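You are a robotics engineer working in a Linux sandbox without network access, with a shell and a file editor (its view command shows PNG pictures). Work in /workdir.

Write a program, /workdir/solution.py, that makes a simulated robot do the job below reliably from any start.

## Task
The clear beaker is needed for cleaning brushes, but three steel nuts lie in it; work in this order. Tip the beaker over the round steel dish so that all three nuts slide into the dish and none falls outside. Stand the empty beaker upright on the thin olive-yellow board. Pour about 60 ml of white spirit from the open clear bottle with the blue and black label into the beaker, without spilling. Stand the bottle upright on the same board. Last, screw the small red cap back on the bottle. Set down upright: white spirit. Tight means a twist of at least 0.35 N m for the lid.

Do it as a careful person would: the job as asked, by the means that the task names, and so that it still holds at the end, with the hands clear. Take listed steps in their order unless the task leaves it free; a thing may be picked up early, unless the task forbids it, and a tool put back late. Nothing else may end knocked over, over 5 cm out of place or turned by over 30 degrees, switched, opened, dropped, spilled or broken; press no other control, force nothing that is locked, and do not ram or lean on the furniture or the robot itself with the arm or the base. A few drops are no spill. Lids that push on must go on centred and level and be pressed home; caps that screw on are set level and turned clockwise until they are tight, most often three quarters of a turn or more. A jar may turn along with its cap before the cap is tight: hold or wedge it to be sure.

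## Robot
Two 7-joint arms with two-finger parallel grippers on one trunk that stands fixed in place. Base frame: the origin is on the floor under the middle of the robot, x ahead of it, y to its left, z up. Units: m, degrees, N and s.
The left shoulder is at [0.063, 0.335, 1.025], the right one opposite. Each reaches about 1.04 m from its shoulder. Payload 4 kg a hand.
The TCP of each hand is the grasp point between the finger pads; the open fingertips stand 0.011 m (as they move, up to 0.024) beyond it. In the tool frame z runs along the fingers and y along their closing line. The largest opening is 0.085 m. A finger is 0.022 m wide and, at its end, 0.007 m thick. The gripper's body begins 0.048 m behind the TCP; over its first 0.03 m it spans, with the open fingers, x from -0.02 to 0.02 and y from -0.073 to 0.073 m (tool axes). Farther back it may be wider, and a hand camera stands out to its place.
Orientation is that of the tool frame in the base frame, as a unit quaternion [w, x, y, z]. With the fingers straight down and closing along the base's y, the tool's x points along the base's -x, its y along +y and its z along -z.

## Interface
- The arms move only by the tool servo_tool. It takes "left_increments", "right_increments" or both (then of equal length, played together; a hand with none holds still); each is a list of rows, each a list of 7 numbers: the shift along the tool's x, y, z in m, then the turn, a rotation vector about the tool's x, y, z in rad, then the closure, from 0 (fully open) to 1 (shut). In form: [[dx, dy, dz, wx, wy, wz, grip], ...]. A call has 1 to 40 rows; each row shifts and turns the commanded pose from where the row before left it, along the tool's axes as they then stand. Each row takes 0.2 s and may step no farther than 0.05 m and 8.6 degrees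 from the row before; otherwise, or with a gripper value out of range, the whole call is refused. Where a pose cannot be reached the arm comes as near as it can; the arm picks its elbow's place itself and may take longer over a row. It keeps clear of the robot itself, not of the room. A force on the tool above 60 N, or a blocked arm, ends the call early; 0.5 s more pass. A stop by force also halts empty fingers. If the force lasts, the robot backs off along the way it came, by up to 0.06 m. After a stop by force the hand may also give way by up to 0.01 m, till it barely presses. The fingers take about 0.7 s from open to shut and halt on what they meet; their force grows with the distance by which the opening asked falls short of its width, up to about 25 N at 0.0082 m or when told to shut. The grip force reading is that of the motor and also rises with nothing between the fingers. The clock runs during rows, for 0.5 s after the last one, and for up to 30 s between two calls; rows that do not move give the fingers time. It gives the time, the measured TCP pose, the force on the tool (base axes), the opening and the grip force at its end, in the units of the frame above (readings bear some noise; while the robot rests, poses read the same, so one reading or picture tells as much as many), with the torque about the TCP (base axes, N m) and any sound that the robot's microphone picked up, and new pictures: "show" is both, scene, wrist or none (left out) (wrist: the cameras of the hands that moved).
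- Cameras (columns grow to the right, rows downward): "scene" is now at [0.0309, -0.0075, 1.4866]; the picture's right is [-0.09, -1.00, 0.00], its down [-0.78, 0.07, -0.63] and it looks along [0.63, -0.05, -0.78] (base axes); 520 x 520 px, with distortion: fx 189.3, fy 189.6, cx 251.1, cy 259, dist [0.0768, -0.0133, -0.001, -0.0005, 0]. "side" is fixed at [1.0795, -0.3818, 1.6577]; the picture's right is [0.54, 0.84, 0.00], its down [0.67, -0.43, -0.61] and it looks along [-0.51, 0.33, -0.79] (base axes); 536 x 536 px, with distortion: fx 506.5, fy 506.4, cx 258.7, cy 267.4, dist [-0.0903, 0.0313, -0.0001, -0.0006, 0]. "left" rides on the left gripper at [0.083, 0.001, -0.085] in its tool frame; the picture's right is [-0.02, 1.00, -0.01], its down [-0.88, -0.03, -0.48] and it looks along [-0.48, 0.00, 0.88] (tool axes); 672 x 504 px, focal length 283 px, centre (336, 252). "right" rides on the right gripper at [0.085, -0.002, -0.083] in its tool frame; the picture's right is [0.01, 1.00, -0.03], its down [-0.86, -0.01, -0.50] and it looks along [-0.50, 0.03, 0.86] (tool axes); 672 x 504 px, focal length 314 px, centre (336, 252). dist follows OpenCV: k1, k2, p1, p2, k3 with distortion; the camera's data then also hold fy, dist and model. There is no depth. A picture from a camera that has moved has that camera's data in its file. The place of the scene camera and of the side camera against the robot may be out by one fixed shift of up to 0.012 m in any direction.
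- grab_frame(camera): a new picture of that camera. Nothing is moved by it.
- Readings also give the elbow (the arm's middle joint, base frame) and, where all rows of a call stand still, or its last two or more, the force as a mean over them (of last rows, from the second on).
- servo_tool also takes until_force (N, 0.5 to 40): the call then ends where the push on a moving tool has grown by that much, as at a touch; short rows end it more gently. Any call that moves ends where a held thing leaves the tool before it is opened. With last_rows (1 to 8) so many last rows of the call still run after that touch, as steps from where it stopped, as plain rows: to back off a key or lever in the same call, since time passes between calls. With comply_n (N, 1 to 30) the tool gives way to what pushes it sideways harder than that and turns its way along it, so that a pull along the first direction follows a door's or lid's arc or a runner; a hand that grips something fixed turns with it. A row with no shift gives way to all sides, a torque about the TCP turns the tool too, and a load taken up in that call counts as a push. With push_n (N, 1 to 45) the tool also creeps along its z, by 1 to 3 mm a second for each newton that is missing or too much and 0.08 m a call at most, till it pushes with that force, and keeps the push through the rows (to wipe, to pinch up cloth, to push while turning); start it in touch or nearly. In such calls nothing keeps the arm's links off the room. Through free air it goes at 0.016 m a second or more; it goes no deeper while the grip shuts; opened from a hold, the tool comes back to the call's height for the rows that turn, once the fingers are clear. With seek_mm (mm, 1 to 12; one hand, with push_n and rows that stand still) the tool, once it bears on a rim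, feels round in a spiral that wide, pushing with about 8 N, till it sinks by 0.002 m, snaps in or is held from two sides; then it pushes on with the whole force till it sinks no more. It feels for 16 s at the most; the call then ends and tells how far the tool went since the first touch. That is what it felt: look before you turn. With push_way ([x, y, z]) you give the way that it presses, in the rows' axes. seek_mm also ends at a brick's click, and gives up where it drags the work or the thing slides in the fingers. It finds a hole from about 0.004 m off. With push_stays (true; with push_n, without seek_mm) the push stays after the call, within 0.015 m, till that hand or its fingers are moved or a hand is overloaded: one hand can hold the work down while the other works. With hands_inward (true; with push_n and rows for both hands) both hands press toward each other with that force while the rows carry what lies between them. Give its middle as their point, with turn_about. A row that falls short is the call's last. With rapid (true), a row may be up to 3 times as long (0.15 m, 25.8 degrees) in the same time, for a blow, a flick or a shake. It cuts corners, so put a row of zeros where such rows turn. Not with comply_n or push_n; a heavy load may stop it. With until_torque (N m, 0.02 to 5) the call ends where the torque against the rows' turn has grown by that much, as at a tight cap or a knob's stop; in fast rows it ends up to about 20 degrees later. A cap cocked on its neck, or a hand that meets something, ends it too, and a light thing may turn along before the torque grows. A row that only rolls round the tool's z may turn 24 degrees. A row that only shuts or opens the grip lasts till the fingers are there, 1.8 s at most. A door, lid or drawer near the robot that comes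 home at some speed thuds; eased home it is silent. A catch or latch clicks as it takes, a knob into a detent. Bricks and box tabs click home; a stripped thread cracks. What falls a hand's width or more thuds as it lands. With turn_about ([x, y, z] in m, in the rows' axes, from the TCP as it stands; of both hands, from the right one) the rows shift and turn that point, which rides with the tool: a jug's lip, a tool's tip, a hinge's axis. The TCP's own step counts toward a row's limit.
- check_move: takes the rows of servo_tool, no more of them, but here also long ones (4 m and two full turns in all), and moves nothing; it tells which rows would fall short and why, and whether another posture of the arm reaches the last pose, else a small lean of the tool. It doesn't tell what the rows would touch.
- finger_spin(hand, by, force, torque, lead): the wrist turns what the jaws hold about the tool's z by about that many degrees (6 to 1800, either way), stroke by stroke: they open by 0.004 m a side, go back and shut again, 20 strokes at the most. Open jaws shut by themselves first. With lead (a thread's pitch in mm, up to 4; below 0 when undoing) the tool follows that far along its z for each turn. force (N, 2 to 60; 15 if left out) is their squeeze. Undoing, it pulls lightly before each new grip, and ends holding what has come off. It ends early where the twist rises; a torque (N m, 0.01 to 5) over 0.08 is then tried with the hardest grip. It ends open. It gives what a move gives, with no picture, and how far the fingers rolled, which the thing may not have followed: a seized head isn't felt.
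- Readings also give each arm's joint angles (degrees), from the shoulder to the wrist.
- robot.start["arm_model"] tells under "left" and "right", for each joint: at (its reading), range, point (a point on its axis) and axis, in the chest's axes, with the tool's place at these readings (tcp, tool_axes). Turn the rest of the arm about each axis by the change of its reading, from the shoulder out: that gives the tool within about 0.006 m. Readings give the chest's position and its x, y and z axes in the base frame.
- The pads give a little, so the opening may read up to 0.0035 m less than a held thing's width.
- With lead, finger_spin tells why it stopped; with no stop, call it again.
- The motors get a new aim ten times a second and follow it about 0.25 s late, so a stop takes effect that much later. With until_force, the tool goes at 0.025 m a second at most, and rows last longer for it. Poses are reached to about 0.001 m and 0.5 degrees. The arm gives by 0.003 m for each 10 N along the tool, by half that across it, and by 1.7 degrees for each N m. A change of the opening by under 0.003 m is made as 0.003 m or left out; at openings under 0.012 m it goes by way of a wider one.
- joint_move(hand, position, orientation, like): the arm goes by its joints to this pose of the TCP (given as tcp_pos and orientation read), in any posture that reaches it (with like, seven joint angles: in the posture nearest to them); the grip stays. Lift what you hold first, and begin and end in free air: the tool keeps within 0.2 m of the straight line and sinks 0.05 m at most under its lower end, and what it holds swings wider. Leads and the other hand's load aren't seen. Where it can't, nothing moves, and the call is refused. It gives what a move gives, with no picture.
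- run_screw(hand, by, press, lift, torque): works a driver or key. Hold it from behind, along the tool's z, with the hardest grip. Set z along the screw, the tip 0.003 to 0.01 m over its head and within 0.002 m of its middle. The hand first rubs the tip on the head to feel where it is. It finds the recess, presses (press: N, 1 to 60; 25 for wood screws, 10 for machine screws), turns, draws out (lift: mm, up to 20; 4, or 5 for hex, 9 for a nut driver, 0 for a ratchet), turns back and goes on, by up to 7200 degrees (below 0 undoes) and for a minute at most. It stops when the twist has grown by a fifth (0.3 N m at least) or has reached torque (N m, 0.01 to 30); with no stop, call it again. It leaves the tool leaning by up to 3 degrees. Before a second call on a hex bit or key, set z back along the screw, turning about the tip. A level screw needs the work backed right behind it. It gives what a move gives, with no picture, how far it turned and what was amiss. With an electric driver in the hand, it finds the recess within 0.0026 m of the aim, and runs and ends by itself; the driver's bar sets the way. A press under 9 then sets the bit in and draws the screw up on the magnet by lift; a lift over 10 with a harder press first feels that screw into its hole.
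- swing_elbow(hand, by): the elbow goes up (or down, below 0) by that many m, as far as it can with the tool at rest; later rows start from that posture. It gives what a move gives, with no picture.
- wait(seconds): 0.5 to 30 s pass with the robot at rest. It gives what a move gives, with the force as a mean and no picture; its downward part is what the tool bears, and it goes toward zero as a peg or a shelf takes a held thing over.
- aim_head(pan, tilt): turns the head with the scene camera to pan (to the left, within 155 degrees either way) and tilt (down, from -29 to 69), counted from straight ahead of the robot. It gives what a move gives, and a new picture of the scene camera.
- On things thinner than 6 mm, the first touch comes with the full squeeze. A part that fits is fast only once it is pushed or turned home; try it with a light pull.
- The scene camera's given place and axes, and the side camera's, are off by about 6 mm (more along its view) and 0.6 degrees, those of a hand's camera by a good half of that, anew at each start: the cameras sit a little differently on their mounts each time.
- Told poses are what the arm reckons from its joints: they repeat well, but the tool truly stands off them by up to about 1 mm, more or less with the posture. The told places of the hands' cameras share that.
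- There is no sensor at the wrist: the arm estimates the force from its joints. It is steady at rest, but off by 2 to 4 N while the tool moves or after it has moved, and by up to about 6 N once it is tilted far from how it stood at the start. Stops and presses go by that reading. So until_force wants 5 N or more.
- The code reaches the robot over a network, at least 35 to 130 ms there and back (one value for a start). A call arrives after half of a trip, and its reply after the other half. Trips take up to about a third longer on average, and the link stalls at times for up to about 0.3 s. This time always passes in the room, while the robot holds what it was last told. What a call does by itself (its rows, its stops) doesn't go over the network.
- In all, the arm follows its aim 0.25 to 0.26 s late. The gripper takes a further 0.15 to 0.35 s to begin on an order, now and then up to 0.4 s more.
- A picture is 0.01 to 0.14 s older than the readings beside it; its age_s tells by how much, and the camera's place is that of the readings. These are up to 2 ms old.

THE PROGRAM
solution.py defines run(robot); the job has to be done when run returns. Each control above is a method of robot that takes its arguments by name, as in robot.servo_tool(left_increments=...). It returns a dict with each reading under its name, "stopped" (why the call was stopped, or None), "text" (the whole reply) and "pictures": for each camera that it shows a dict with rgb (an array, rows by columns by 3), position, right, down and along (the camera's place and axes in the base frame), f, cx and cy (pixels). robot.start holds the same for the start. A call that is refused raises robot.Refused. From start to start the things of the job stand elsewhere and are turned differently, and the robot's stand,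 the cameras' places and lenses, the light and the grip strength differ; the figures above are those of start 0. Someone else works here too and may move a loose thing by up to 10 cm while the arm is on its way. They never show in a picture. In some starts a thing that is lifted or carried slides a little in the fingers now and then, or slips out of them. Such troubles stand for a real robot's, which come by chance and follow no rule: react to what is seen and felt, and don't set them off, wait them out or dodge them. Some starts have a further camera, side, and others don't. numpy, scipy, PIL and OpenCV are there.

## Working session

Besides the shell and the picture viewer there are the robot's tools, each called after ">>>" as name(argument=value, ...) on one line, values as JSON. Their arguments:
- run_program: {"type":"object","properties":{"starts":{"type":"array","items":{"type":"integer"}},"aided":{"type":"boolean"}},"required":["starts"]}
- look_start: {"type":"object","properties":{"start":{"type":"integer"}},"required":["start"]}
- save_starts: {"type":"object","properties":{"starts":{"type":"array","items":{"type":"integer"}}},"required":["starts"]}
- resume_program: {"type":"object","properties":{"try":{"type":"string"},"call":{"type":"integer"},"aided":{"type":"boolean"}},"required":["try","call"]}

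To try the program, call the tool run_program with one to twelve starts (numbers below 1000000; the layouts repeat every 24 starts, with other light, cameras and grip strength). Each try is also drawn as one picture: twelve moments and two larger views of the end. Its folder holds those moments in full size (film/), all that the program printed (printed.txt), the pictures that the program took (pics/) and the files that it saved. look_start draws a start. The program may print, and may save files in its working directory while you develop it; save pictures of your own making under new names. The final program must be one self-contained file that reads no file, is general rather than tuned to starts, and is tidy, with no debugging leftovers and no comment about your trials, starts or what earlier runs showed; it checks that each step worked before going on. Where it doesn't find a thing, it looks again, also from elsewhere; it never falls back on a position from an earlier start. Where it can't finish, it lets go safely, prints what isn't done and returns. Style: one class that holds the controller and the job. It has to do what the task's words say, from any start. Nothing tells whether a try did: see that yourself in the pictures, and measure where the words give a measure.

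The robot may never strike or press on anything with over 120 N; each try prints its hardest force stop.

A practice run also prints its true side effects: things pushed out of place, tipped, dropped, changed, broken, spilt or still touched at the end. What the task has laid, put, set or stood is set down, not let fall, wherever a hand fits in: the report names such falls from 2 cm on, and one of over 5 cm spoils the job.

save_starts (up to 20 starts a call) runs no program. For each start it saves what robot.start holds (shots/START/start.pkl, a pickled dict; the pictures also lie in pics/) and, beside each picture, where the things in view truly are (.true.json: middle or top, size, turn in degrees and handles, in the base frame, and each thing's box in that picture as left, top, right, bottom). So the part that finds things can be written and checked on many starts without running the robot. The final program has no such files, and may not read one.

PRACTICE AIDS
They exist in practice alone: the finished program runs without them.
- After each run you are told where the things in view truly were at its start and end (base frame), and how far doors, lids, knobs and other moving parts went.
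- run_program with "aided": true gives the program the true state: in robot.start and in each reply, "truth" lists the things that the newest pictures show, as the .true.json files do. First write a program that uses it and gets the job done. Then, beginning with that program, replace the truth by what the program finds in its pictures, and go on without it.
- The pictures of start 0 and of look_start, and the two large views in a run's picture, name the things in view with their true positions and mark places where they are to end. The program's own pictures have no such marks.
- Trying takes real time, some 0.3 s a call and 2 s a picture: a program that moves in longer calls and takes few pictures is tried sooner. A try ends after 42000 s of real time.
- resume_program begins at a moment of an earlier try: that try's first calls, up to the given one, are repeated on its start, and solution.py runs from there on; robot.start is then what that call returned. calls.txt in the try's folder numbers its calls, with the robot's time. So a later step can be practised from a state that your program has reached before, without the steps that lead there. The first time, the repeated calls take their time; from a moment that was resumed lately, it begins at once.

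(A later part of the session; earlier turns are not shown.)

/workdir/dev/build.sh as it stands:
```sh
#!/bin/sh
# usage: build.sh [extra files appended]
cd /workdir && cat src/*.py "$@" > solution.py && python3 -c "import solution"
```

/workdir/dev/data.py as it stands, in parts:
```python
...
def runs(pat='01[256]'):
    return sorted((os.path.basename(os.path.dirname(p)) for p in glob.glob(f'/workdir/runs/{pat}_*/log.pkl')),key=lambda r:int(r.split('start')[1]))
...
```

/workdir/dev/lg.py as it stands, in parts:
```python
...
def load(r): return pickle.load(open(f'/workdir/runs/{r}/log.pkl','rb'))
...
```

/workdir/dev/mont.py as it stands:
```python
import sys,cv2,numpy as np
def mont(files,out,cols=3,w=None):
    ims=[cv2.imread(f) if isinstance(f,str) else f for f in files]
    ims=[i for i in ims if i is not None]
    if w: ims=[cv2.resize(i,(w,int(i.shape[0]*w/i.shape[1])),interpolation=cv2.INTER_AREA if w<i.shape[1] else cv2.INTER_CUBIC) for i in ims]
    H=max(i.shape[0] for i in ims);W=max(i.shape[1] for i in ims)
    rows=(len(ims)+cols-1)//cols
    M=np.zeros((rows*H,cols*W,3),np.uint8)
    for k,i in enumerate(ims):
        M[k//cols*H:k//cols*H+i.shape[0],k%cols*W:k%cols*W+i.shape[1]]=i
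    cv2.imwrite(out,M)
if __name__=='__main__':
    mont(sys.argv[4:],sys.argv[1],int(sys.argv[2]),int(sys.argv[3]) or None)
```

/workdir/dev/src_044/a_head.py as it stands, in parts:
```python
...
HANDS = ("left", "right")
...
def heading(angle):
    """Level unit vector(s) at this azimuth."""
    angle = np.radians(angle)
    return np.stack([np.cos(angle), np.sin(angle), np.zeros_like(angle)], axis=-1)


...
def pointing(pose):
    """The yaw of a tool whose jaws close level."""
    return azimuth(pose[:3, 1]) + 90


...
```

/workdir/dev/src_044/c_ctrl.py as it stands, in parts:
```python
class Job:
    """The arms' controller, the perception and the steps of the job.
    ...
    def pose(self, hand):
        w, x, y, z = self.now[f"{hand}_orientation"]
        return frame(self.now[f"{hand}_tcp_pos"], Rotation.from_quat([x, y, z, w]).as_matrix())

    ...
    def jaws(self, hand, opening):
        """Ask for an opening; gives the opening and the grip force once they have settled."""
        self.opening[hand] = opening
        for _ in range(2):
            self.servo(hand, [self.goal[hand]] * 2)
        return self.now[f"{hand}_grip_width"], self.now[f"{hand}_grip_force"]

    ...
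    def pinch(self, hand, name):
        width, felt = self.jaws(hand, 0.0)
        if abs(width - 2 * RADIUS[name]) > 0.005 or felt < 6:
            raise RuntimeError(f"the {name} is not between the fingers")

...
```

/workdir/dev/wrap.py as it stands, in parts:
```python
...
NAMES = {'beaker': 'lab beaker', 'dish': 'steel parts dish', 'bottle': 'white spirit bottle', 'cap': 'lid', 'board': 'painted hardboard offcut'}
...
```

>>> run_program(starts=[324,325,326,327,328,329,330,331,332,333,334,335], aided=false)

```text
start 324: the program ran to its end; ended at 351 s after 273 calls; force stops 0; side effects: none; picture: runs/044_start324/film.png
truly, at the start (base frame, m): lab beaker middle [0.737, 0.173, 0.798], turned 69.0 degrees; steel parts dish middle [0.723, 0.557, 0.772], turned 51.0 degrees; painted hardboard offcut middle [0.63, -0.061, 0.753], turned 31.0 degrees; white spirit bottle middle [0.792, -0.273, 0.872], turned -2.0 degrees; lid middle [0.637, -0.239, 0.762], turned -75.0 degrees
truly, at the end (base frame, m): lab beaker middle [0.662, -0.12, 0.802], turned 36.0 degrees; steel parts dish middle [0.723, 0.557, 0.772], turned 51.0 degrees; steel nut middle [0.7, 0.545, 0.768], turned -150.0 degrees; painted hardboard offcut middle [0.629, -0.062, 0.753], turned 31.0 degrees; white spirit bottle middle [0.598, -0.001, 0.876], turned -39.0 degrees; lid middle [0.598, -0.001, 0.99], turned 14.0 degrees; extractor switch middle [0.883, 0.225, 1.04], turned to -0.0 degrees (shut 0.0, open 50.0); filter door middle [0.892, 0.344, 0.952], turned to 0.0 degrees (shut 0.0, open 110.0)
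truly, parts that move: extractor switch turns from 0 (shut) to 50 (open) degrees: -0 at the start, -0 to -0 on the way, -0 at the end; filter door turns from 0 (shut) to 110 (open) degrees: 0 at the start, 0 to 0 on the way, 0 at the end; extractor fan turns from 0 (shut) to 360 (open) degrees: 0 at the start, 0 to 0 on the way, 0 at the end; dust drawer slides from 0 (shut) to 90 (open) mm: 0 at the start, 0 to 0 on the way, 0 at the end; table crank turns from 0 (shut) to 8000 (open) degrees: -0 at the start, -0 to -0 on the way, -0 at the end; drill table slides from 0 (shut) to 200 (open) mm: -0 at the start, -0 to -0 on the way, -0 at the end
Seen: 3 nuts in the dish, about 59 ml in the beaker.
The job is done.

start 325: the program ran to its end; ended at 330 s after 257 calls; force stops 0; side effects: none; picture: runs/044_start325/film.png
truly, at the start (base frame, m): lab beaker middle [0.608, 0.074, 0.809], turned 47.0 degrees; steel parts dish middle [0.749, 0.279, 0.783], turned 113.0 degrees; painted hardboard offcut middle [0.626, -0.202, 0.764], turned -77.0 degrees; white spirit bottle middle [0.694, -0.373, 0.883], turned 73.0 degrees; lid middle [0.578, -0.354, 0.773], turned -135.0 degrees
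truly, at the end (base frame, m): lab beaker middle [0.689, -0.188, 0.813], turned 54.0 degrees; steel parts dish middle [0.749, 0.28, 0.783], turned 113.0 degrees; steel nut middle [0.706, 0.314, 0.784], turned 87.0 degrees; steel nut middle [0.72, 0.313, 0.784], turned 92.0 degrees; steel nut middle [0.737, 0.281, 0.78], turned -90.0 degrees; painted hardboard offcut middle [0.626, -0.202, 0.764], turned -77.0 degrees; white spirit bottle middle [0.566, -0.218, 0.887], turned 56.0 degrees; lid middle [0.566, -0.218, 1.001], turned 25.0 degrees
truly, parts that move: extractor switch turns from 0 (shut) to 50 (open) degrees: -0 at the start, -0 to -0 on the way, -0 at the end; filter door turns from 0 (shut) to 110 (open) degrees: 0 at the start, 0 to 0 on the way, 0 at the end; dust drawer slides from 0 (shut) to 90 (open) mm: 0 at the start, 0 to 0 on the way, 0 at the end; extractor fan turns from 0 (shut) to 360 (open) degrees: 0 at the start, 0 to 0 on the way, 0 at the end
Seen: 2 nuts in the dish, about 58 ml in the beaker.
Not done: tip the nuts into the dish

start 326: the program ran to its end; ended at 339 s after 244 calls; force stops 0; side effects: none; picture: runs/044_start326/film.png
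truly, at the start (base frame, m): lab beaker middle [0.626, 0.095, 0.815], turned -134.0 degrees; steel parts dish middle [0.602, 0.371, 0.789], turned 137.0 degrees; painted hardboard offcut middle [0.603, -0.105, 0.77], turned -120.0 degrees; white spirit bottle middle [0.764, -0.285, 0.889], turned 64.0 degrees; lid middle [0.588, -0.277, 0.779], turned -132.0 degrees
truly, at the end (base frame, m): lab beaker middle [0.662, -0.138, 0.819], turned -129.0 degrees; steel parts dish middle [0.602, 0.371, 0.789], turned 137.0 degrees; steel nut middle [0.606, 0.396, 0.786], turned 168.0 degrees; steel nut middle [0.581, 0.354, 0.786], turned 76.0 degrees; steel nut middle [0.588, 0.33, 0.786], turned 155.0 degrees; painted hardboard offcut middle [0.603, -0.105, 0.77], turned -120.0 degrees; white spirit bottle middle [0.544, -0.075, 0.893], turned -49.0 degrees; lid middle [0.544, -0.075, 1.007], turned -47.0 degrees; filter door middle [0.864, 0.287, 0.969], turned to 0.0 degrees (shut 0.0, open 110.0); extractor switch middle [0.846, 0.169, 1.057], turned to -0.0 degrees (shut 0.0, open 50.0)
truly, parts that move: filter door turns from 0 (shut) to 110 (open) degrees: 0 at the start, 0 to 0 on the way, 0 at the end; extractor switch turns from 0 (shut) to 50 (open) degrees: -0 at the start, -0 to -0 on the way, -0 at the end; dust drawer slides from 0 (shut) to 90 (open) mm: 0 at the start, 0 to 0 on the way, 0 at the end; table crank turns from 0 (shut) to 8000 (open) degrees: -0 at the start, -0 to -0 on the way, -0 at the end; extractor fan turns from 0 (shut) to 360 (open) degrees: 0 at the start, 0 to 0 on the way, 0 at the end
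Seen: 3 nuts in the dish, about 56 ml in the beaker.
The job is done.

start 327: the program ran to its end; ended at 342 s after 249 calls; force stops 0; side effects: none; picture: runs/044_start327/film.png
truly, at the start (base frame, m): lab beaker middle [0.705, 0.111, 0.81], turned -150.0 degrees; steel parts dish middle [0.86, 0.419, 0.783], turned 153.0 degrees; painted hardboard offcut middle [0.765, -0.162, 0.764], turned 164.0 degrees; white spirit bottle middle [0.717, -0.386, 0.884], turned -98.0 degrees
truly, at the end (base frame, m): lab beaker middle [0.785, -0.097, 0.814], turned -161.0 degrees; steel parts dish middle [0.86, 0.419, 0.783], turned 153.0 degrees; steel nut middle [0.86, 0.395, 0.781], turned 138.0 degrees; steel nut middle [0.866, 0.378, 0.784], turned 54.0 degrees; steel nut middle [0.829, 0.384, 0.781], turned 18.0 degrees; painted hardboard offcut middle [0.765, -0.162, 0.764], turned 164.0 degrees; white spirit bottle middle [0.748, -0.224, 0.888], turned -155.0 degrees; lid middle [0.748, -0.224, 1.002], turned -75.0 degrees
truly, parts that move: extractor switch turns from 0 (shut) to 50 (open) degrees: -0 at the start, -0 to -0 on the way, -0 at the end; filter door turns from 0 (shut) to 110 (open) degrees: 0 at the start, 0 to 0 on the way, 0 at the end; dust drawer slides from 0 (shut) to 90 (open) mm: 0 at the start, 0 to 0 on the way, 0 at the end; table crank turns from 0 (shut) to 8000 (open) degrees: -0 at the start, -0 to -0 on the way, -0 at the end; table vice screw turns from -634 (shut) to 2336 (open) degrees: 0 at the start, 0 to 0 on the way, 0 at the end; drill table slides from 0 (shut) to 200 (open) mm: -0 at the start, -0 to -0 on the way, -0 at the end; extractor fan turns from 0 (shut) to 360 (open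) degrees: 0 at the start, 0 to 0 on the way, 0 at the end
Seen: 3 nuts in the dish, about 57 ml in the beaker.
The job is done.

start 328: the program ran to its end; ended at 354 s after 273 calls; force stops 0; side effects: none; picture: runs/044_start328/film.png
truly, at the start (base frame, m): lab beaker middle [0.646, 0.165, 0.813], turned 151.0 degrees; steel parts dish middle [0.745, 0.402, 0.786], turned 138.0 degrees; painted hardboard offcut middle [0.716, -0.007, 0.767], turned -90.0 degrees; white spirit bottle middle [0.885, -0.142, 0.887], turned -174.0 degrees; lid middle [0.701, -0.23, 0.776], turned -56.0 degrees
truly, at the end (base frame, m): lab beaker middle [0.787, -0.007, 0.817], turned 169.0 degrees; steel parts dish middle [0.745, 0.402, 0.786], turned 138.0 degrees; steel nut middle [0.727, 0.45, 0.783], turned -47.0 degrees; steel nut middle [0.74, 0.42, 0.783], turned -177.0 degrees; painted hardboard offcut middle [0.716, -0.007, 0.767], turned -90.0 degrees; white spirit bottle middle [0.642, -0.003, 0.891], turned 60.0 degrees; lid middle [0.642, -0.003, 1.005], turned -13.0 degrees; extractor switch middle [0.903, 0.242, 1.055], turned to -0.0 degrees (shut 0.0, open 50.0); filter door middle [0.905, 0.361, 0.967], turned to 0.0 degrees (shut 0.0, open 110.0)
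truly, parts that move: extractor switch turns from 0 (shut) to 50 (open) degrees: -0 at the start, -0 to -0 on the way, -0 at the end; filter door turns from 0 (shut) to 110 (open) degrees: 0 at the start, 0 to 0 on the way, 0 at the end; dust drawer slides from 0 (shut) to 90 (open) mm: 0 at the start, 0 to 0 on the way, 0 at the end; table crank turns from 0 (shut) to 8000 (open) degrees: -0 at the start, -0 to -0 on the way, -0 at the end; extractor fan turns from 0 (shut) to 360 (open) degrees: 0 at the start, 0 to 0 on the way, 0 at the end
Could not screw the cap on: it found no way there; nothing moved
Seen: 3 nuts in the dish, about 57 ml in the beaker.
The job is done.

start 329: the program ran to its end; ended at 378 s after 286 calls; force stops 0; side effects: none; picture: runs/044_start329/film.png
truly, at the start (base frame, m): lab beaker middle [0.613, 0.01, 0.811], turned -105.0 degrees; steel parts dish middle [0.695, 0.306, 0.784], turned -114.0 degrees; painted hardboard offcut middle [0.775, -0.183, 0.765], turned 162.0 degrees; white spirit bottle middle [0.798, -0.416, 0.885], turned 56.0 degrees
truly, at the end (base frame, m): lab beaker middle [0.795, -0.121, 0.815], turned -96.0 degrees; steel parts dish middle [0.695, 0.306, 0.784], turned -114.0 degrees; steel nut middle [0.66, 0.314, 0.781], turned 139.0 degrees; steel nut middle [0.644, 0.306, 0.781], turned -26.0 degrees; steel nut middle [0.656, 0.334, 0.781], turned -14.0 degrees; painted hardboard offcut middle [0.775, -0.184, 0.765], turned 162.0 degrees; white spirit bottle middle [0.763, -0.241, 0.889], turned -10.0 degrees; lid middle [0.763, -0.241, 1.003], turned -29.0 degrees
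truly, parts that move: extractor switch turns from 0 (shut) to 50 (open) degrees: -0 at the start, -0 to -0 on the way, -0 at the end; filter door turns from 0 (shut) to 110 (open) degrees: 0 at the start, 0 to 0 on the way, 0 at the end; dust drawer slides from 0 (shut) to 90 (open) mm: 0 at the start, 0 to 0 on the way, 0 at the end; table crank turns from 0 (shut) to 8000 (open) degrees: -0 at the start, -0 to -0 on the way, -0 at the end; extractor fan turns from 0 (shut) to 360 (open) degrees: 0 at the start, 0 to 0 on the way, 0 at the end
Seen: 3 nuts in the dish, about 59 ml in the beaker.
The job is done.

start 330: the program ran to its end; ended at 336 s after 247 calls; force stops 0; side effects: none; picture: runs/044_start330/film.png
truly, at the start (base frame, m): lab beaker middle [0.599, 0.159, 0.802], turned 118.0 degrees; steel parts dish middle [0.617, 0.515, 0.775], turned 1.0 degrees; painted hardboard offcut middle [0.663, -0.05, 0.756], turned -47.0 degrees; white spirit bottle middle [0.825, -0.239, 0.876], turned 55.0 degrees
truly, at the end (base frame, m): lab beaker middle [0.713, -0.004, 0.805], turned 139.0 degrees; steel parts dish middle [0.617, 0.515, 0.775], turned 1.0 degrees; steel nut middle [0.622, 0.524, 0.772], turned -117.0 degrees; painted hardboard offcut middle [0.663, -0.05, 0.756], turned -47.0 degrees; white spirit bottle middle [0.615, -0.095, 0.879], turned -23.0 degrees; lid middle [0.615, -0.095, 0.993], turned -6.0 degrees; extractor switch middle [0.877, 0.229, 1.043], turned to -0.0 degrees (shut 0.0, open 50.0); filter door middle [0.883, 0.349, 0.956], turned to 0.0 degrees (shut 0.0, open 110.0)
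truly, parts that move: extractor switch turns from 0 (shut) to 50 (open) degrees: -0 at the start, -0 to -0 on the way, -0 at the end; filter door turns from 0 (shut) to 110 (open) degrees: 0 at the start, 0 to 0 on the way, 0 at the end; dust drawer slides from 0 (shut) to 90 (open) mm: 0 at the start, 0 to 0 on the way, 0 at the end; table crank turns from 0 (shut) to 8000 (open) degrees: -0 at the start, -0 to -0 on the way, -0 at the end; extractor fan turns from 0 (shut) to 360 (open) degrees: 0 at the start, 0 to 0 on the way, 0 at the end
Seen: 3 nuts in the dish, about 59 ml in the beaker.
The job is done.

start 331: the program ran to its end; ended at 403 s after 301 calls; force stops 0; side effects: none; picture: runs/044_start331/film.png
truly, at the start (base frame, m): lab beaker middle [0.688, -0.054, 0.8], turned -97.0 degrees; steel parts dish middle [0.752, 0.307, 0.773], turned 118.0 degrees; painted hardboard offcut middle [0.71, -0.243, 0.754], turned -58.0 degrees; white spirit bottle middle [0.748, -0.459, 0.874], turned 109.0 degrees; lid middle [0.596, -0.387, 0.763], turned -102.0 degrees; extractor switch middle [0.886, 0.043, 1.041], turned to -0.0 degrees (shut 0.0, open 50.0)
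truly, at the end (base frame, m): lab beaker middle [0.775, -0.207, 0.804], turned -104.0 degrees; steel parts dish middle [0.752, 0.307, 0.773], turned 119.0 degrees; steel nut middle [0.745, 0.295, 0.77], turned 31.0 degrees; steel nut middle [0.716, 0.29, 0.773], turned 170.0 degrees; steel nut middle [0.713, 0.31, 0.77], turned -160.0 degrees; painted hardboard offcut middle [0.709, -0.243, 0.754], turned -58.0 degrees; white spirit bottle middle [0.652, -0.274, 0.878], turned -80.0 degrees; lid middle [0.652, -0.274, 0.992], turned 164.0 degrees
truly, parts that move: extractor switch turns from 0 (shut) to 50 (open) degrees: -0 at the start, -0 to -0 on the way, -0 at the end; filter door turns from 0 (shut) to 110 (open) degrees: 0 at the start, 0 to 0 on the way, 0 at the end; extractor fan turns from 0 (shut) to 360 (open) degrees: 0 at the start, 0 to 0 on the way, 0 at the end; dust drawer slides from 0 (shut) to 90 (open) mm: 0 at the start, 0 to 0 on the way, 0 at the end; table crank turns from 0 (shut) to 8000 (open) degrees: -0 at the start, -0 to -0 on the way, -0 at the end; table vice screw turns from -634 (shut) to 2336 (open) degrees: 0 at the start, 0 to 0 on the way, 0 at the end; drill table slides from 0 (shut) to 200 (open) mm: -0 at the start, -0 to -0 on the way, -0 at the end
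Could not check the result: the beaker is no longer seen on the board
Could not check the result: the beaker is no longer seen on the board
Could not check the result: the beaker is no longer seen on the board
Could not check the result: the beaker is no longer seen on the board
Could not check the result: the beaker is no longer seen on the board
Could not check the result: the beaker is no longer seen on the board
Could not check the result: the beaker is no longer seen on the board
Seen: 3 nuts in the dish, about 58 ml in the beaker.
Not done: check the result

start 332: the program ran to its end; ended at 320 s after 244 calls; force stops 0; side effects: none; picture: runs/044_start332/film.png
truly, at the start (base frame, m): lab beaker middle [0.715, 0.092, 0.798], turned -109.0 degrees; steel parts dish middle [0.646, 0.333, 0.772], turned -3.0 degrees; painted hardboard offcut middle [0.68, -0.113, 0.753], turned 107.0 degrees; white spirit bottle middle [0.745, -0.354, 0.872], turned 88.0 degrees; lid middle [0.578, -0.328, 0.762], turned -68.0 degrees
truly, at the end (base frame, m): lab beaker middle [0.745, -0.094, 0.802], turned -105.0 degrees; steel parts dish middle [0.646, 0.333, 0.772], turned -3.0 degrees; steel nut middle [0.642, 0.35, 0.769], turned 136.0 degrees; steel nut middle [0.62, 0.323, 0.769], turned 107.0 degrees; steel nut middle [0.605, 0.333, 0.773], turned -149.0 degrees; painted hardboard offcut middle [0.68, -0.113, 0.753], turned 107.0 degrees; white spirit bottle middle [0.615, -0.131, 0.876], turned 47.0 degrees; lid middle [0.615, -0.131, 0.99], turned 29.0 degrees
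truly, parts that move: extractor switch turns from 0 (shut) to 50 (open) degrees: -0 at the start, -0 to -0 on the way, -0 at the end; filter door turns from 0 (shut) to 110 (open) degrees: 0 at the start, 0 to 0 on the way, 0 at the end; extractor fan turns from 0 (shut) to 360 (open) degrees: 0 at the start, 0 to 0 on the way, 0 at the end; dust drawer slides from 0 (shut) to 90 (open) mm: 0 at the start, 0 to 0 on the way, 0 at the end; table crank turns from 0 (shut) to 8000 (open) degrees: -0 at the start, -0 to -0 on the way, -0 at the end
Seen: 3 nuts in the dish, about 56 ml in the beaker.
The job is done.

start 333: the program ran to its end; ended at 367 s after 274 calls; force stops 0; side effects: none; picture: runs/044_start333/film.png
truly, at the start (base frame, m): lab beaker middle [0.65, 0.097, 0.799], turned -20.0 degrees; steel parts dish middle [0.783, 0.334, 0.772], turned 15.0 degrees; painted hardboard offcut middle [0.828, -0.133, 0.753], turned 7.0 degrees; white spirit bottle middle [0.821, -0.359, 0.873], turned -148.0 degrees
truly, at the end (base frame, m): lab beaker middle [0.816, -0.065, 0.803], turned -15.0 degrees; steel parts dish middle [0.783, 0.333, 0.772], turned 15.0 degrees; steel nut middle [0.784, 0.304, 0.77], turned 67.0 degrees; steel nut middle [0.752, 0.309, 0.77], turned 106.0 degrees; steel nut middle [0.792, 0.323, 0.77], turned 9.0 degrees; painted hardboard offcut middle [0.828, -0.133, 0.753], turned 7.0 degrees; white spirit bottle middle [0.829, -0.199, 0.877], turned 149.0 degrees; lid middle [0.829, -0.199, 0.991], turned -88.0 degrees
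truly, parts that move: extractor switch turns from 0 (shut) to 50 (open) degrees: -0 at the start, -0 to -0 on the way, -0 at the end; filter door turns from 0 (shut) to 110 (open) degrees: 0 at the start, 0 to 0 on the way, 0 at the end; dust drawer slides from 0 (shut) to 90 (open) mm: 0 at the start, 0 to 0 on the way, 0 at the end; table crank turns from 0 (shut) to 8000 (open) degrees: -0 at the start, -0 to -0 on the way, -0 at the end; table vice screw turns from -634 (shut) to 2336 (open) degrees: 0 at the start, 0 to 0 on the way, 0 at the end; extractor fan turns from 0 (shut) to 360 (open) degrees: 0 at the start, 0 to 0 on the way, 0 at the end
Seen: 3 nuts in the dish, about 57 ml in the beaker.
The job is done.

start 334: the program ran to its end; ended at 325 s after 233 calls; force stops 0; side effects: none; picture: runs/044_start334/film.png
truly, at the start (base frame, m): lab beaker middle [0.626, 0.195, 0.81], turned -105.0 degrees; steel parts dish middle [0.597, 0.477, 0.784], turned -100.0 degrees; painted hardboard offcut middle [0.761, 0.006, 0.765], turned 163.0 degrees; white spirit bottle middle [0.869, -0.203, 0.884], turned -144.0 degrees
truly, at the end (base frame, m): lab beaker middle [0.779, 0.069, 0.814], turned -86.0 degrees; steel parts dish middle [0.597, 0.477, 0.784], turned -100.0 degrees; steel nut middle [0.596, 0.475, 0.78], turned 86.0 degrees; steel nut middle [0.56, 0.452, 0.78], turned -156.0 degrees; steel nut middle [0.557, 0.472, 0.78], turned 138.0 degrees; painted hardboard offcut middle [0.761, 0.006, 0.765], turned 163.0 degrees; white spirit bottle middle [0.745, -0.058, 0.888], turned -134.0 degrees; lid middle [0.745, -0.058, 1.004], turned 172.0 degrees; extractor switch middle [0.882, 0.266, 1.052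], turned to -0.0 degrees (shut 0.0, open 50.0); filter door middle [0.885, 0.385, 0.964], turned to 0.0 degrees (shut 0.0, open 110.0)
truly, parts that move: extractor switch turns from 0 (shut) to 50 (open) degrees: -0 at the start, -0 to -0 on the way, -0 at the end; filter door turns from 0 (shut) to 110 (open) degrees: 0 at the start, 0 to 0 on the way, 0 at the end; extractor fan turns from 0 (shut) to 360 (open) degrees: 0 at the start, 0 to 0 on the way, 0 at the end; dust drawer slides from 0 (shut) to 90 (open) mm: 0 at the start, 0 to 0 on the way, 0 at the end; table crank turns from 0 (shut) to 8000 (open) degrees: -0 at the start, -0 to -0 on the way, -0 at the end
Seen: 3 nuts in the dish, about 59 ml in the beaker.
The job is done.

start 335: the program ran to its end; ended at 361 s after 267 calls; force stops 0; side effects: none; picture: runs/044_start335/film.png
truly, at the start (base frame, m): lab beaker middle [0.676, 0.093, 0.814], turned -164.0 degrees; steel parts dish middle [0.678, 0.349, 0.788], turned 149.0 degrees; painted hardboard offcut middle [0.621, -0.09, 0.769], turned 126.0 degrees; white spirit bottle middle [0.818, -0.298, 0.888], turned 168.0 degrees; extractor switch middle [0.826, 0.213, 1.056], turned to -0.0 degrees (shut 0.0, open 50.0); lid middle [0.611, -0.256, 0.778], turned -74.0 degrees
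truly, at the end (base frame, m): lab beaker middle [0.676, -0.053, 0.818], turned -168.0 degrees; steel parts dish middle [0.678, 0.349, 0.788], turned 149.0 degrees; steel nut middle [0.716, 0.363, 0.785], turned -105.0 degrees; steel nut middle [0.677, 0.383, 0.785], turned 109.0 degrees; steel nut middle [0.656, 0.378, 0.789], turned -30.0 degrees; painted hardboard offcut middle [0.621, -0.09, 0.768], turned 126.0 degrees; white spirit bottle middle [0.569, -0.133, 0.892], turned 115.0 degrees; lid middle [0.569, -0.133, 1.006], turned 73.0 degrees; filter door middle [0.829, 0.333, 0.968], turned to 0.0 degrees (shut 0.0, open 110.0); extractor switch middle [0.826, 0.213, 1.056], turned to -0.0 degrees (shut 0.0, open 50.0); dust drawer middle [0.868, 0.329, 0.839], slid to 0.0 (shut 0.0, open 0.09)
truly, parts that move: extractor switch turns from 0 (shut) to 50 (open) degrees: -0 at the start, -0 to -0 on the way, -0 at the end; filter door turns from 0 (shut) to 110 (open) degrees: 0 at the start, 0 to 0 on the way, 0 at the end; dust drawer slides from 0 (shut) to 90 (open) mm: 0 at the start, 0 to 0 on the way, 0 at the end; extractor fan turns from 0 (shut) to 360 (open) degrees: 0 at the start, 0 to 0 on the way, 0 at the end
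Could not pour 60 ml of white spirit: the bottle has slid too far in the fingers
Seen: 3 nuts in the dish, about 57 ml in the beaker.
The job is done.
```

```bash
cd /workdir; tail -42 runs/044_start334/calls.txt | cut -c1-260; ls runs/044_start334 runs/044_start334/film
```

```text
192 245.2 s servo_tool
193 246.2 s servo_tool
194 252.4 s joint_move
195 252.5 s grab_frame
196 254.4 s servo_tool
197 254.6 s grab_frame
198 257.1 s servo_tool
199 257.2 s grab_frame
200 259.0 s servo_tool
201 260.0 s servo_tool
202 262.0 s servo_tool
203 262.2 s grab_frame
204 264.3 s servo_tool
205 267.2 s joint_move
206 268.9 s servo_tool
207 269.1 s grab_frame
208 270.8 s servo_tool
209 270.9 s grab_frame
210 272.5 s servo_tool
211 272.6 s grab_frame
212 275.1 s servo_tool
213 279.4 s servo_tool
214 281.4 s servo_tool
215 283.4 s servo_tool
216 284.9 s servo_tool
217 286.0 s servo_tool
218 289.5 s servo_tool
219 291.4 s servo_tool
220 292.4 s servo_tool
221 295.2 s servo_tool
222 297.6 s servo_tool
223 298.6 s servo_tool
224 300.6 s servo_tool
225 302.1 s servo_tool
226 303.1 s servo_tool
227 304.7 s servo_tool
228 305.8 s servo_tool
229 309.0 s servo_tool
230 318.1 s joint_move
231 324.4 s joint_move
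232 324.5 s grab_frame
233 324.6 s grab_frame
runs/044_start334:
calls.txt
film
film.png
pics
printed.txt
solution.py

runs/044_start334/film:
00_0s.png
01_27s.png
02_67s.png
03_84s.png
04_103s.png
05_125s.png
06_148s.png
07_177s.png
08_209s.png
09_245s.png
10_289s.png
11_325s.png
```

>>> save_starts(starts=[324,325,326,327,328,329,330,331,332,333,334,335])

```text
shots/324: start.pkl, pics/000_scene.true.json, pics/000_right.true.json, pics/000_left.true.json, pics/000_side.true.json
shots/325: start.pkl, pics/000_scene.true.json, pics/000_right.true.json, pics/000_left.true.json, pics/000_side.true.json
shots/326: start.pkl, pics/000_scene.true.json, pics/000_right.true.json, pics/000_left.true.json, pics/000_side.true.json
shots/327: start.pkl, pics/000_scene.true.json, pics/000_right.true.json, pics/000_left.true.json, pics/000_side.true.json
shots/328: start.pkl, pics/000_scene.true.json, pics/000_right.true.json, pics/000_left.true.json, pics/000_side.true.json
shots/329: start.pkl, pics/000_scene.true.json, pics/000_right.true.json, pics/000_left.true.json, pics/000_side.true.json
shots/330: start.pkl, pics/000_scene.true.json, pics/000_right.true.json, pics/000_left.true.json, pics/000_side.true.json
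shots/331: start.pkl, pics/000_scene.true.json, pics/000_right.true.json, pics/000_left.true.json, pics/000_side.true.json
shots/332: start.pkl, pics/000_scene.true.json, pics/000_right.true.json, pics/000_left.true.json, pics/000_side.true.json
shots/333: start.pkl, pics/000_scene.true.json, pics/000_right.true.json, pics/000_left.true.json, pics/000_side.true.json
shots/334: start.pkl, pics/000_scene.true.json, pics/000_right.true.json, pics/000_left.true.json, pics/000_side.true.json
shots/335: start.pkl, pics/000_scene.true.json, pics/000_right.true.json, pics/000_left.true.json, pics/000_side.true.json
```

```bash
cd /workdir && python3 -c "
import sys;sys.path.insert(0,'dev')
import cv2,glob
from mont import mont
F=['runs/044_start334/film/10_289s.png','runs/044_start334/film/11_325s.png']
P=sorted(glob.glob('runs/044_start334/pics/*.png'))[-4:]
print(P,[cv2.imread(f).shape for f in F])
mont([cv2.resize(cv2.imread(f),(672,504)) for f in F[:1]+P[1:]],'/tmp/a.png',2)
"; for r in runs/044_* runs/040_* runs/036_*; do python3 - $r <<'EOF'
import sys
L=[l.split() for l in open(sys.argv[1]+'/calls.txt') if l[0].isdigit()]
g=[i for i,l in enumerate(L) if l[3]=='grab_frame']
a,b=max(((a,b) for a,b in zip(g,g[1:]) if a>150),key=lambda p:p[1]-p[0])
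print(sys.argv[1][-3:],b-a,round(float(L[b][1])-float(L[a][1])),end=' | ')
EOF
done
```

```text
['runs/044_start334/pics/237_right.png', 'runs/044_start334/pics/239_right.png', 'runs/044_start334/pics/264_left.png', 'runs/044_start334/pics/265_right.png'] [(400, 640, 3), (400, 640, 3)]
324 31 67 | 325 26 62 | 326 33 75 | 327 36 83 | 328 44 101 | 329 37 101 | 330 32 72 | 331 49 103 | 332 27 70 | 333 43 90 | 334 21 52 | 335 26 64 | 312 33 76 | 313 36 79 | 314 26 63 | 315 36 80 | 316 32 76 | 317 27 70 | 318 36 78 | 319 32 71 | 320 26 65 | 321 35 77 | 322 38 90 | 323 40 103 | 300 31 68 | 301 26 63 | 302 6 9 | 303 36 81 | 304 35 77 | 305 42 94 | 306 31 69 | 307 32 74 | 308 27 71 | 309 37 78 | 310 44 94 | 311 26 63 | 
```

View /tmp/a.png

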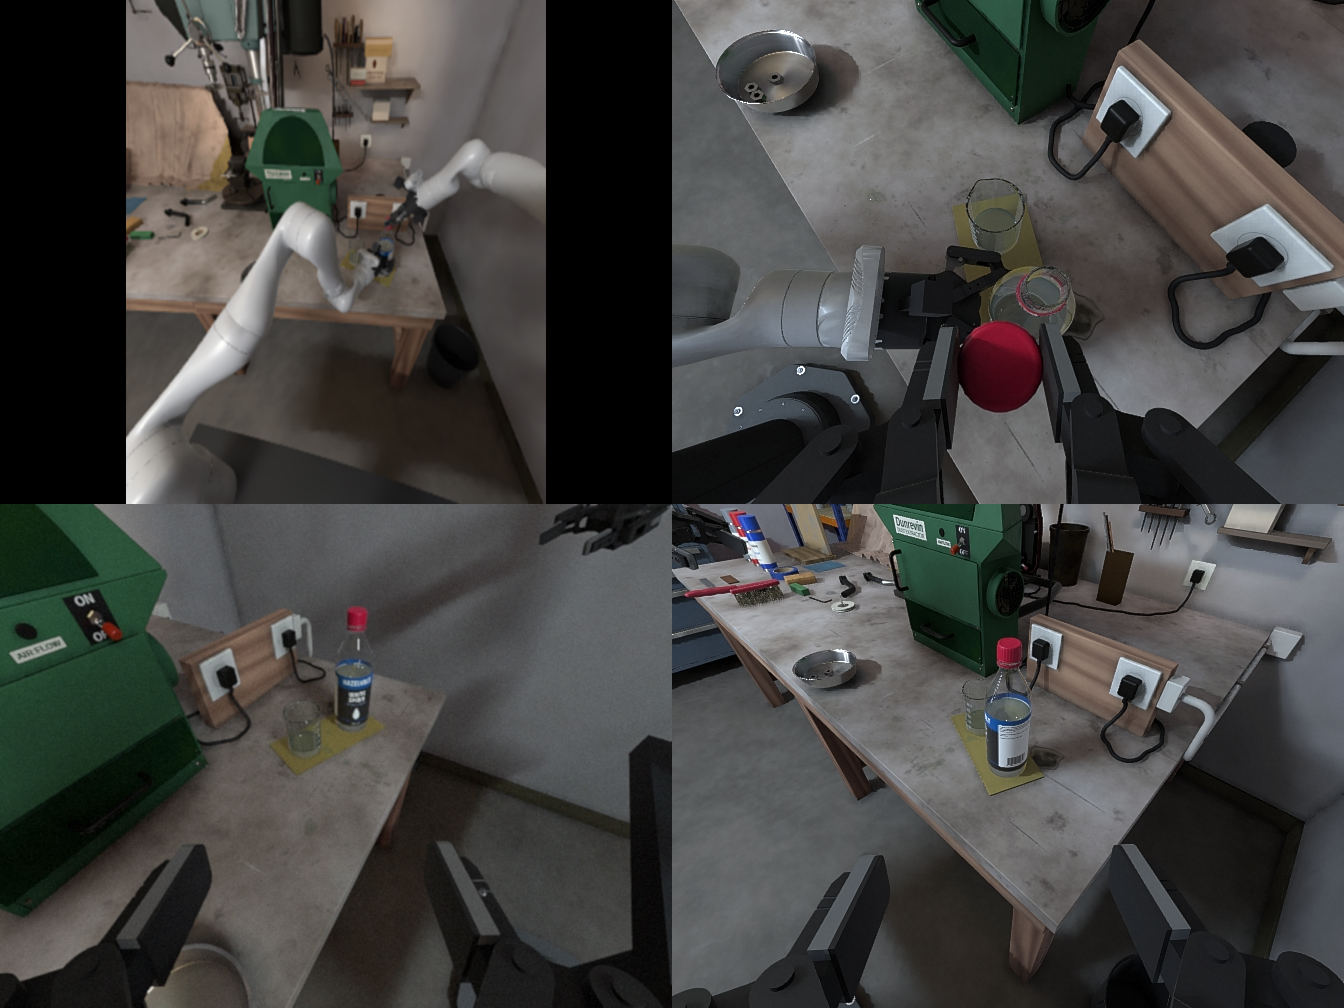

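```bash
cd /workdir && cat > dev/x_scr.py <<'EOF'

class Scr(Watch):
    DRY = True
    def twist(self, angle, **options):
        Job.twist(self, angle, **options)
        n = self.now; self.robot.grab_frame(camera='left'); T = self.robot.T
        print(self.robot.n, round(angle), 'Tz', n['right_wrist_torque'][2], n['left_wrist_torque'][2], 'F', np.round(n['right_ft_force']), np.round(n['left_ft_force']),
              'cap', T['lid']['centre'][2], T['lid']['yaw'], T['lid']['tilt'], T[NAMES['bottle']]['yaw'], np.round(n['right_joint angles']))
KIND = Scr
EOF
dev/build.sh dev/wrap.py dev/x_scr.py; python3 -c "
import sys;sys.path.insert(0,'dev')
import cv2,glob
from mont import mont
P=sorted(glob.glob('runs/044_start334/pics/*right.png'))[:4]
mont([cv2.imread(f) for f in P[1:3]],'/tmp/a.png',2)"
```

```text
(no output)
```

View /tmp/a.png

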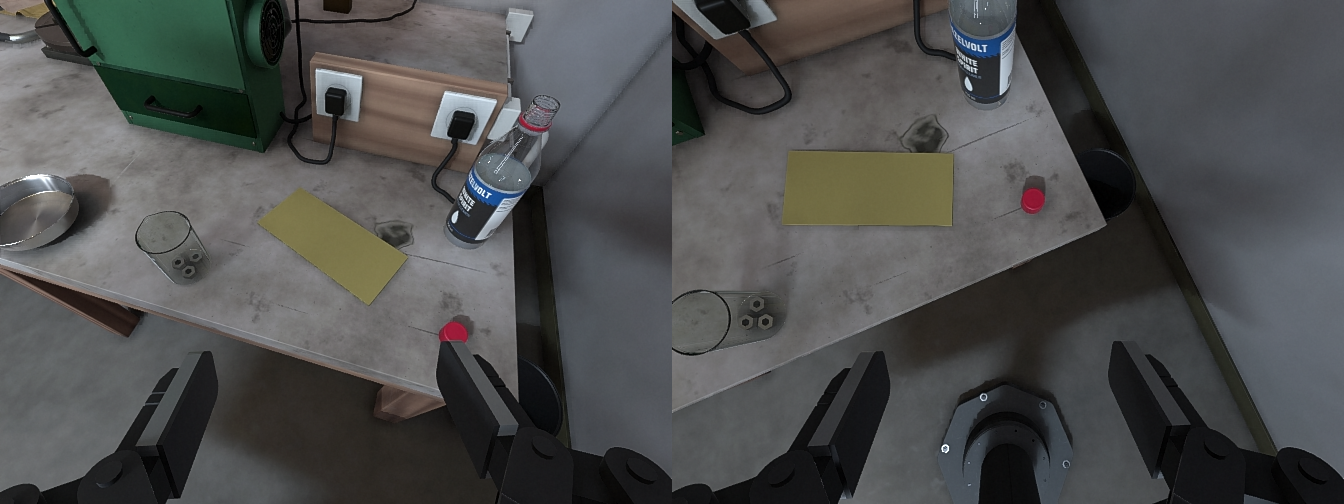

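>>> run_program(starts=[334], aided=true)

```text
start 334: the program ran to its end; ended at 408 s after 242 calls; force stops 0; side effects: none; picture: runs/046_start334/film.png
truly, at the start (base frame, m): lab beaker middle [0.626, 0.195, 0.81], turned -105.0 degrees; steel parts dish middle [0.597, 0.477, 0.784], turned -100.0 degrees; painted hardboard offcut middle [0.761, 0.006, 0.765], turned 163.0 degrees; white spirit bottle middle [0.869, -0.203, 0.884], turned -144.0 degrees
truly, at the end (base frame, m): lab beaker middle [0.78, 0.069, 0.814], turned -86.0 degrees; steel parts dish middle [0.597, 0.477, 0.784], turned -100.0 degrees; steel nut middle [0.586, 0.475, 0.78], turned 83.0 degrees; steel nut middle [0.551, 0.491, 0.78], turned 153.0 degrees; painted hardboard offcut middle [0.761, 0.006, 0.765], turned 163.0 degrees; white spirit bottle middle [0.742, -0.057, 0.888], turned -149.0 degrees; lid middle [0.742, -0.057, 1.002], turned 15.0 degrees; extractor switch middle [0.882, 0.266, 1.052], turned to -0.0 degrees (shut 0.0, open 50.0); filter door middle [0.885, 0.385, 0.964], turned to 0.0 degrees (shut 0.0, open 110.0)
truly, parts that move: extractor switch turns from 0 (shut) to 50 (open) degrees: -0 at the start, -0 to -0 on the way, -0 at the end; filter door turns from 0 (shut) to 110 (open) degrees: 0 at the start, 0 to 0 on the way, 0 at the end; extractor fan turns from 0 (shut) to 360 (open) degrees: 0 at the start, 0 to 0 on the way, 0 at the end; dust drawer slides from 0 (shut) to 90 (open) mm: 0 at the start, 0 to 0 on the way, 0 at the end; table crank turns from 0 (shut) to 8000 (open) degrees: -0 at the start, -0 to -0 on the way, -0 at the end
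  SLID bottle 72 32 err [-5. -1.  1.]
Could not pour 60 ml of white spirit: the bottle has slid too far in the fingers
  SLID bottle 100 27 err [-6. -1.  2.]
Could not pour 60 ml of white spirit: the bottle has slid too far in the fingers
 pivot collar 143 6.2
197 -40 Tz -0.12 0.88 F [ 0.  1. -0.] [-6. -3. -1.] cap 1.005 -108.0 0 -141.0 [ 33.  35.  21.  77. -25.  32.  19.]
199 -40 Tz -0.11 1.13 F [ 2. -3. -1.] [-6. -5.  1.] cap 1.004 -148.0 0 -141.0 [ 58.  50.  56.  62. -16.  52. -38.]
203 80 Tz -0.42 0.88 F [-3. -1.  0.] [-5. -3. -2.] cap 1.004 -148.0 0 -141.0 [  5.  43.  -7.  60. -32.  55.  67.]
207 -40 Tz -0.18 0.97 F [-3. -1.  0.] [-4. -4.  1.] cap 1.004 172.0 0 -141.0 [ 33.  34.  20.  77. -24.  31.  18.]
209 -40 Tz 0.19 1.07 F [-0. -3. -1.] [-5. -4.  1.] cap 1.003 132.0 0 -141.0 [ 58.  50.  56.  61. -16.  52. -38.]
213 80 Tz -0.47 0.95 F [-2. -0. -0.] [-6. -3. -2.] cap 1.003 132.0 0 -141.0 [  6.  44.  -6.  59. -33.  56.  66.]
217 -40 Tz -0.08 0.91 F [-2. -1.  1.] [-4. -3. -1.] cap 1.003 93.0 0 -140.0 [ 33.  35.  20.  77. -24.  32.  19.]
219 -40 Tz -0.07 1.04 F [-1. -2.  2.] [-5. -4. -0.] cap 1.003 53.0 0 -140.0 [ 57.  50.  54.  61. -15.  52. -38.]
223 80 Tz -0.28 0.87 F [-3. -0. -0.] [-7. -2. -0.] cap 1.002 53.0 0 -140.0 [  5.  44.  -8.  59. -31.  56.  66.]
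227 -40 Tz 0.63 0.37 F [-1. -2.  3.] [-3. -2.  1.] cap 1.002 24.0 0 -141.0 [ 32.  35.  19.  77. -24.  32.  20.]
229 -40 Tz 0.52 0.44 F [-1. -2.  3.] [-5. -4. -1.] cap 1.002 13.0 1 -150.0 [ 57.  49.  54.  62. -15.  51. -37.]
Seen: 3 nuts in the dish, about 0 ml in the beaker.
Not done: pour 60 ml of white spirit
calls 242 clock 408.0 real 713
```

```bash
cd /workdir/dev && cat > t_tq.py <<'EOF'
from cur import *
np.set_printoptions(precision=2,suppress=True,linewidth=220)
rows=[];G=[]
for r in runs('02[6789]')+runs('03[0-9]')+runs('04[36]'):
    L=[e for e in load(r) if 'clock' in e['rep']];tot=0;idle=None;seq=[]
    for p,e in zip(L,L[1:]):
        if 'twist' in e['tag'] and e['call']=='servo_tool':
            if 'until_torque' not in e['kw']: idle=None;continue
            T=lambda e:np.array([e['rep']['right_wrist_torque'][2],-e['rep']['left_wrist_torque'][2]])
            if idle is None: idle=T(p)
            tot+=np.degrees(np.linalg.norm(np.array(e['kw']['right_increments'])[:,3:6],axis=1).sum())
            d=T(e)-idle;seq.append((tot,*d,(d[0]+2*d[1])/3,bool(e['rep']['stopped'])))
    if seq: G.append((r,np.array(seq)))
A=np.vstack([s for _,s in G]);print(len(G))
for lo,hi in ((0,100),(100,200),(200,250),(250,275),(275,300),(300,330),(330,999)):
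    B=A[(A[:,0]>lo)&(A[:,0]<=hi)];print(lo,hi,len(B),'R',np.percentile(B[:,1],[0,5,50,95,100]),'L',np.percentile(B[:,2],[0,5,50,95,100]),'mix',np.percentile(B[:,3],[0,5,50,95,100]),'stops',B[:,4].sum())
print('ends',np.sort([round(s[-1,0]) for _,s in G]))
for r,s in G:
    if s[s[:,0]<250,3].max()>.25 or s[-1,0]>420: print(r,s[:,3])
EOF
python3 t_tq.py
```

```text
51
0 100 102 R [-0.36 -0.31 -0.02  0.28  0.4 ] L [-0.49 -0.18  0.02  0.16  0.26] mix [-0.26 -0.12 -0.    0.12  0.2 ] stops 0.0
100 200 113 R [-0.36 -0.17  0.01  0.28  0.66] L [-0.31 -0.19  0.02  0.15  0.23] mix [-0.22 -0.12  0.02  0.12  0.18] stops 0.0
200 250 74 R [-0.33 -0.17  0.01  0.29  0.45] L [-0.21 -0.15  0.01  0.14  0.26] mix [-0.14 -0.12  0.01  0.14  0.17] stops 0.0
250 275 18 R [0.3  0.3  0.55 0.75 0.8 ] L [0.14 0.17 0.52 0.68 0.71] mix [0.26 0.27 0.5  0.67 0.69] stops 0.0
275 300 33 R [0.08 0.32 0.58 0.89 0.91] L [-0.03  0.15  0.54  0.79  0.85] mix [0.11 0.17 0.57 0.79 0.8 ] stops 0.0
300 330 51 R [-0.14 -0.02  0.61  0.87  1.01] L [-0.33 -0.17  0.52  0.88  0.98] mix [-0.17 -0.12  0.53  0.87  0.92] stops 4.0
330 999 27 R [-0.14  0.17  0.63  0.83  0.93] L [-0.35  0.13  0.58  0.85  1.03] mix [-0.28  0.19  0.58  0.83  0.91] stops 1.0
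ends [315 315 315 315 315 315 315 315 315 315 320 320 320 320 320 320 320 320 320 320 320 320 320 320 320 320 320 320 320 320 320 320 320 350 360 360 360 360 360 360 360 360 400 400 400 400 400 405 405 405 405]
```

```bash
cd /workdir && cat dev/x_piv.py | head -20; cat > dev/x_scr2.py <<'EOF'

def run(robot):
    st = robot.start
    j = Job.__new__(Job); j.robot = robot; j.now = st
    j.goal = {h: j.pose(h) for h in HANDS}; j.opening = {'left': .0645, 'right': 0.0}; j.load = dict.fromkeys(HANDS)
    P = j.pose('right'); pitch = np.degrees(np.arcsin(-P[2, 2]))
    j.at = {'bottle': P[:3, 3] + .012 * np.cos(np.radians(pitch)) * heading(pointing(P))}
    print('pitch', pitch, 'yaw', pointing(P), 'centre', j.at['bottle'].round(4), 'left', st['left_tcp_pos'], st['left_joint angles'])
    def say(t, truth=True):
        n = j.now; s = ''
        if truth:
            T = {x['name']: x for x in robot.grab_frame(camera='left')['truth']}
            s = [(T[k]['centre'], T[k]['yaw'], T[k]['tilt']) for k in ('lid', 'white spirit bottle') if k in T]
        print(t, n['clock'], 'Tz', n['right_wrist_torque'][2], n['left_wrist_torque'][2], 'mix', round((n['right_wrist_torque'][2] - 2 * n['left_wrist_torque'][2]) / 3, 2), 'F', np.round(n['right_ft_force']), np.round(n['left_ft_force']), np.round(n['right_joint angles']), (n['stopped'] or '')[:50], s)
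    say('start'); begin = pointing(P)
    for k in range(4):
        for _ in range(2): j.twist(-40, until_torque=1.2); say('tw')
        if k < 3:
            j.jaws('right', .048); j.twist((begin - pointing(j.goal['right']) + 90) % 360 - 90); j.pinch('right', 'cap'); say('idle', False)
EOF
dev/build.sh dev/x_scr2.py
```

```text
class Piv(Watch):
    first = True
    def __init__(s, robot):
        robot.start = dict(robot.start, pictures={h: robot.grab_frame(camera=h)['pictures'][h] for h in HANDS})
        Watch.__init__(s, robot)
    def watch_beaker(s): pass
    def bring_over(s, hand, name, stages, sides):
        best = None
        for side, skew in product(sides, range(-50, 51, 10)):
            style = side, s.bearing(hand, s.at[name]) + skew
            stage = [np.interp(s.tilt, stages[:, 0], c) for c in stages.T]
            g = gap(s.tilted(hand, s.at[name], stage, *style), s.goal[hand])[1]
            if best is None or g < best[0]: best = g, style
        print('style', best); return best[1]
    def pivot(s, view):
        if s.first: return 0.0
        return Watch.pivot(s, view)
    def move(s, *a, **k):
        if s.first: s.first = False; return
        Watch.move(s, *a, **k)
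```

>>> resume_program(try="044_start334", call=213, aided=true)

```text
start 334: the simulator could not run this start; take another
```

```bash
cd /workdir; ls runs | tail -3; ls runs/047* 2>/dev/null; df -h . | tail -1; free -g | head -2
```

```text
044_start335
046_start334
047_start334
pics
printed.txt
solution.py
/dev/vda        252G   11G   71G  13% /
               total        used        free      shared  buff/cache   available
Mem:               3           0           3           0           0           3
```

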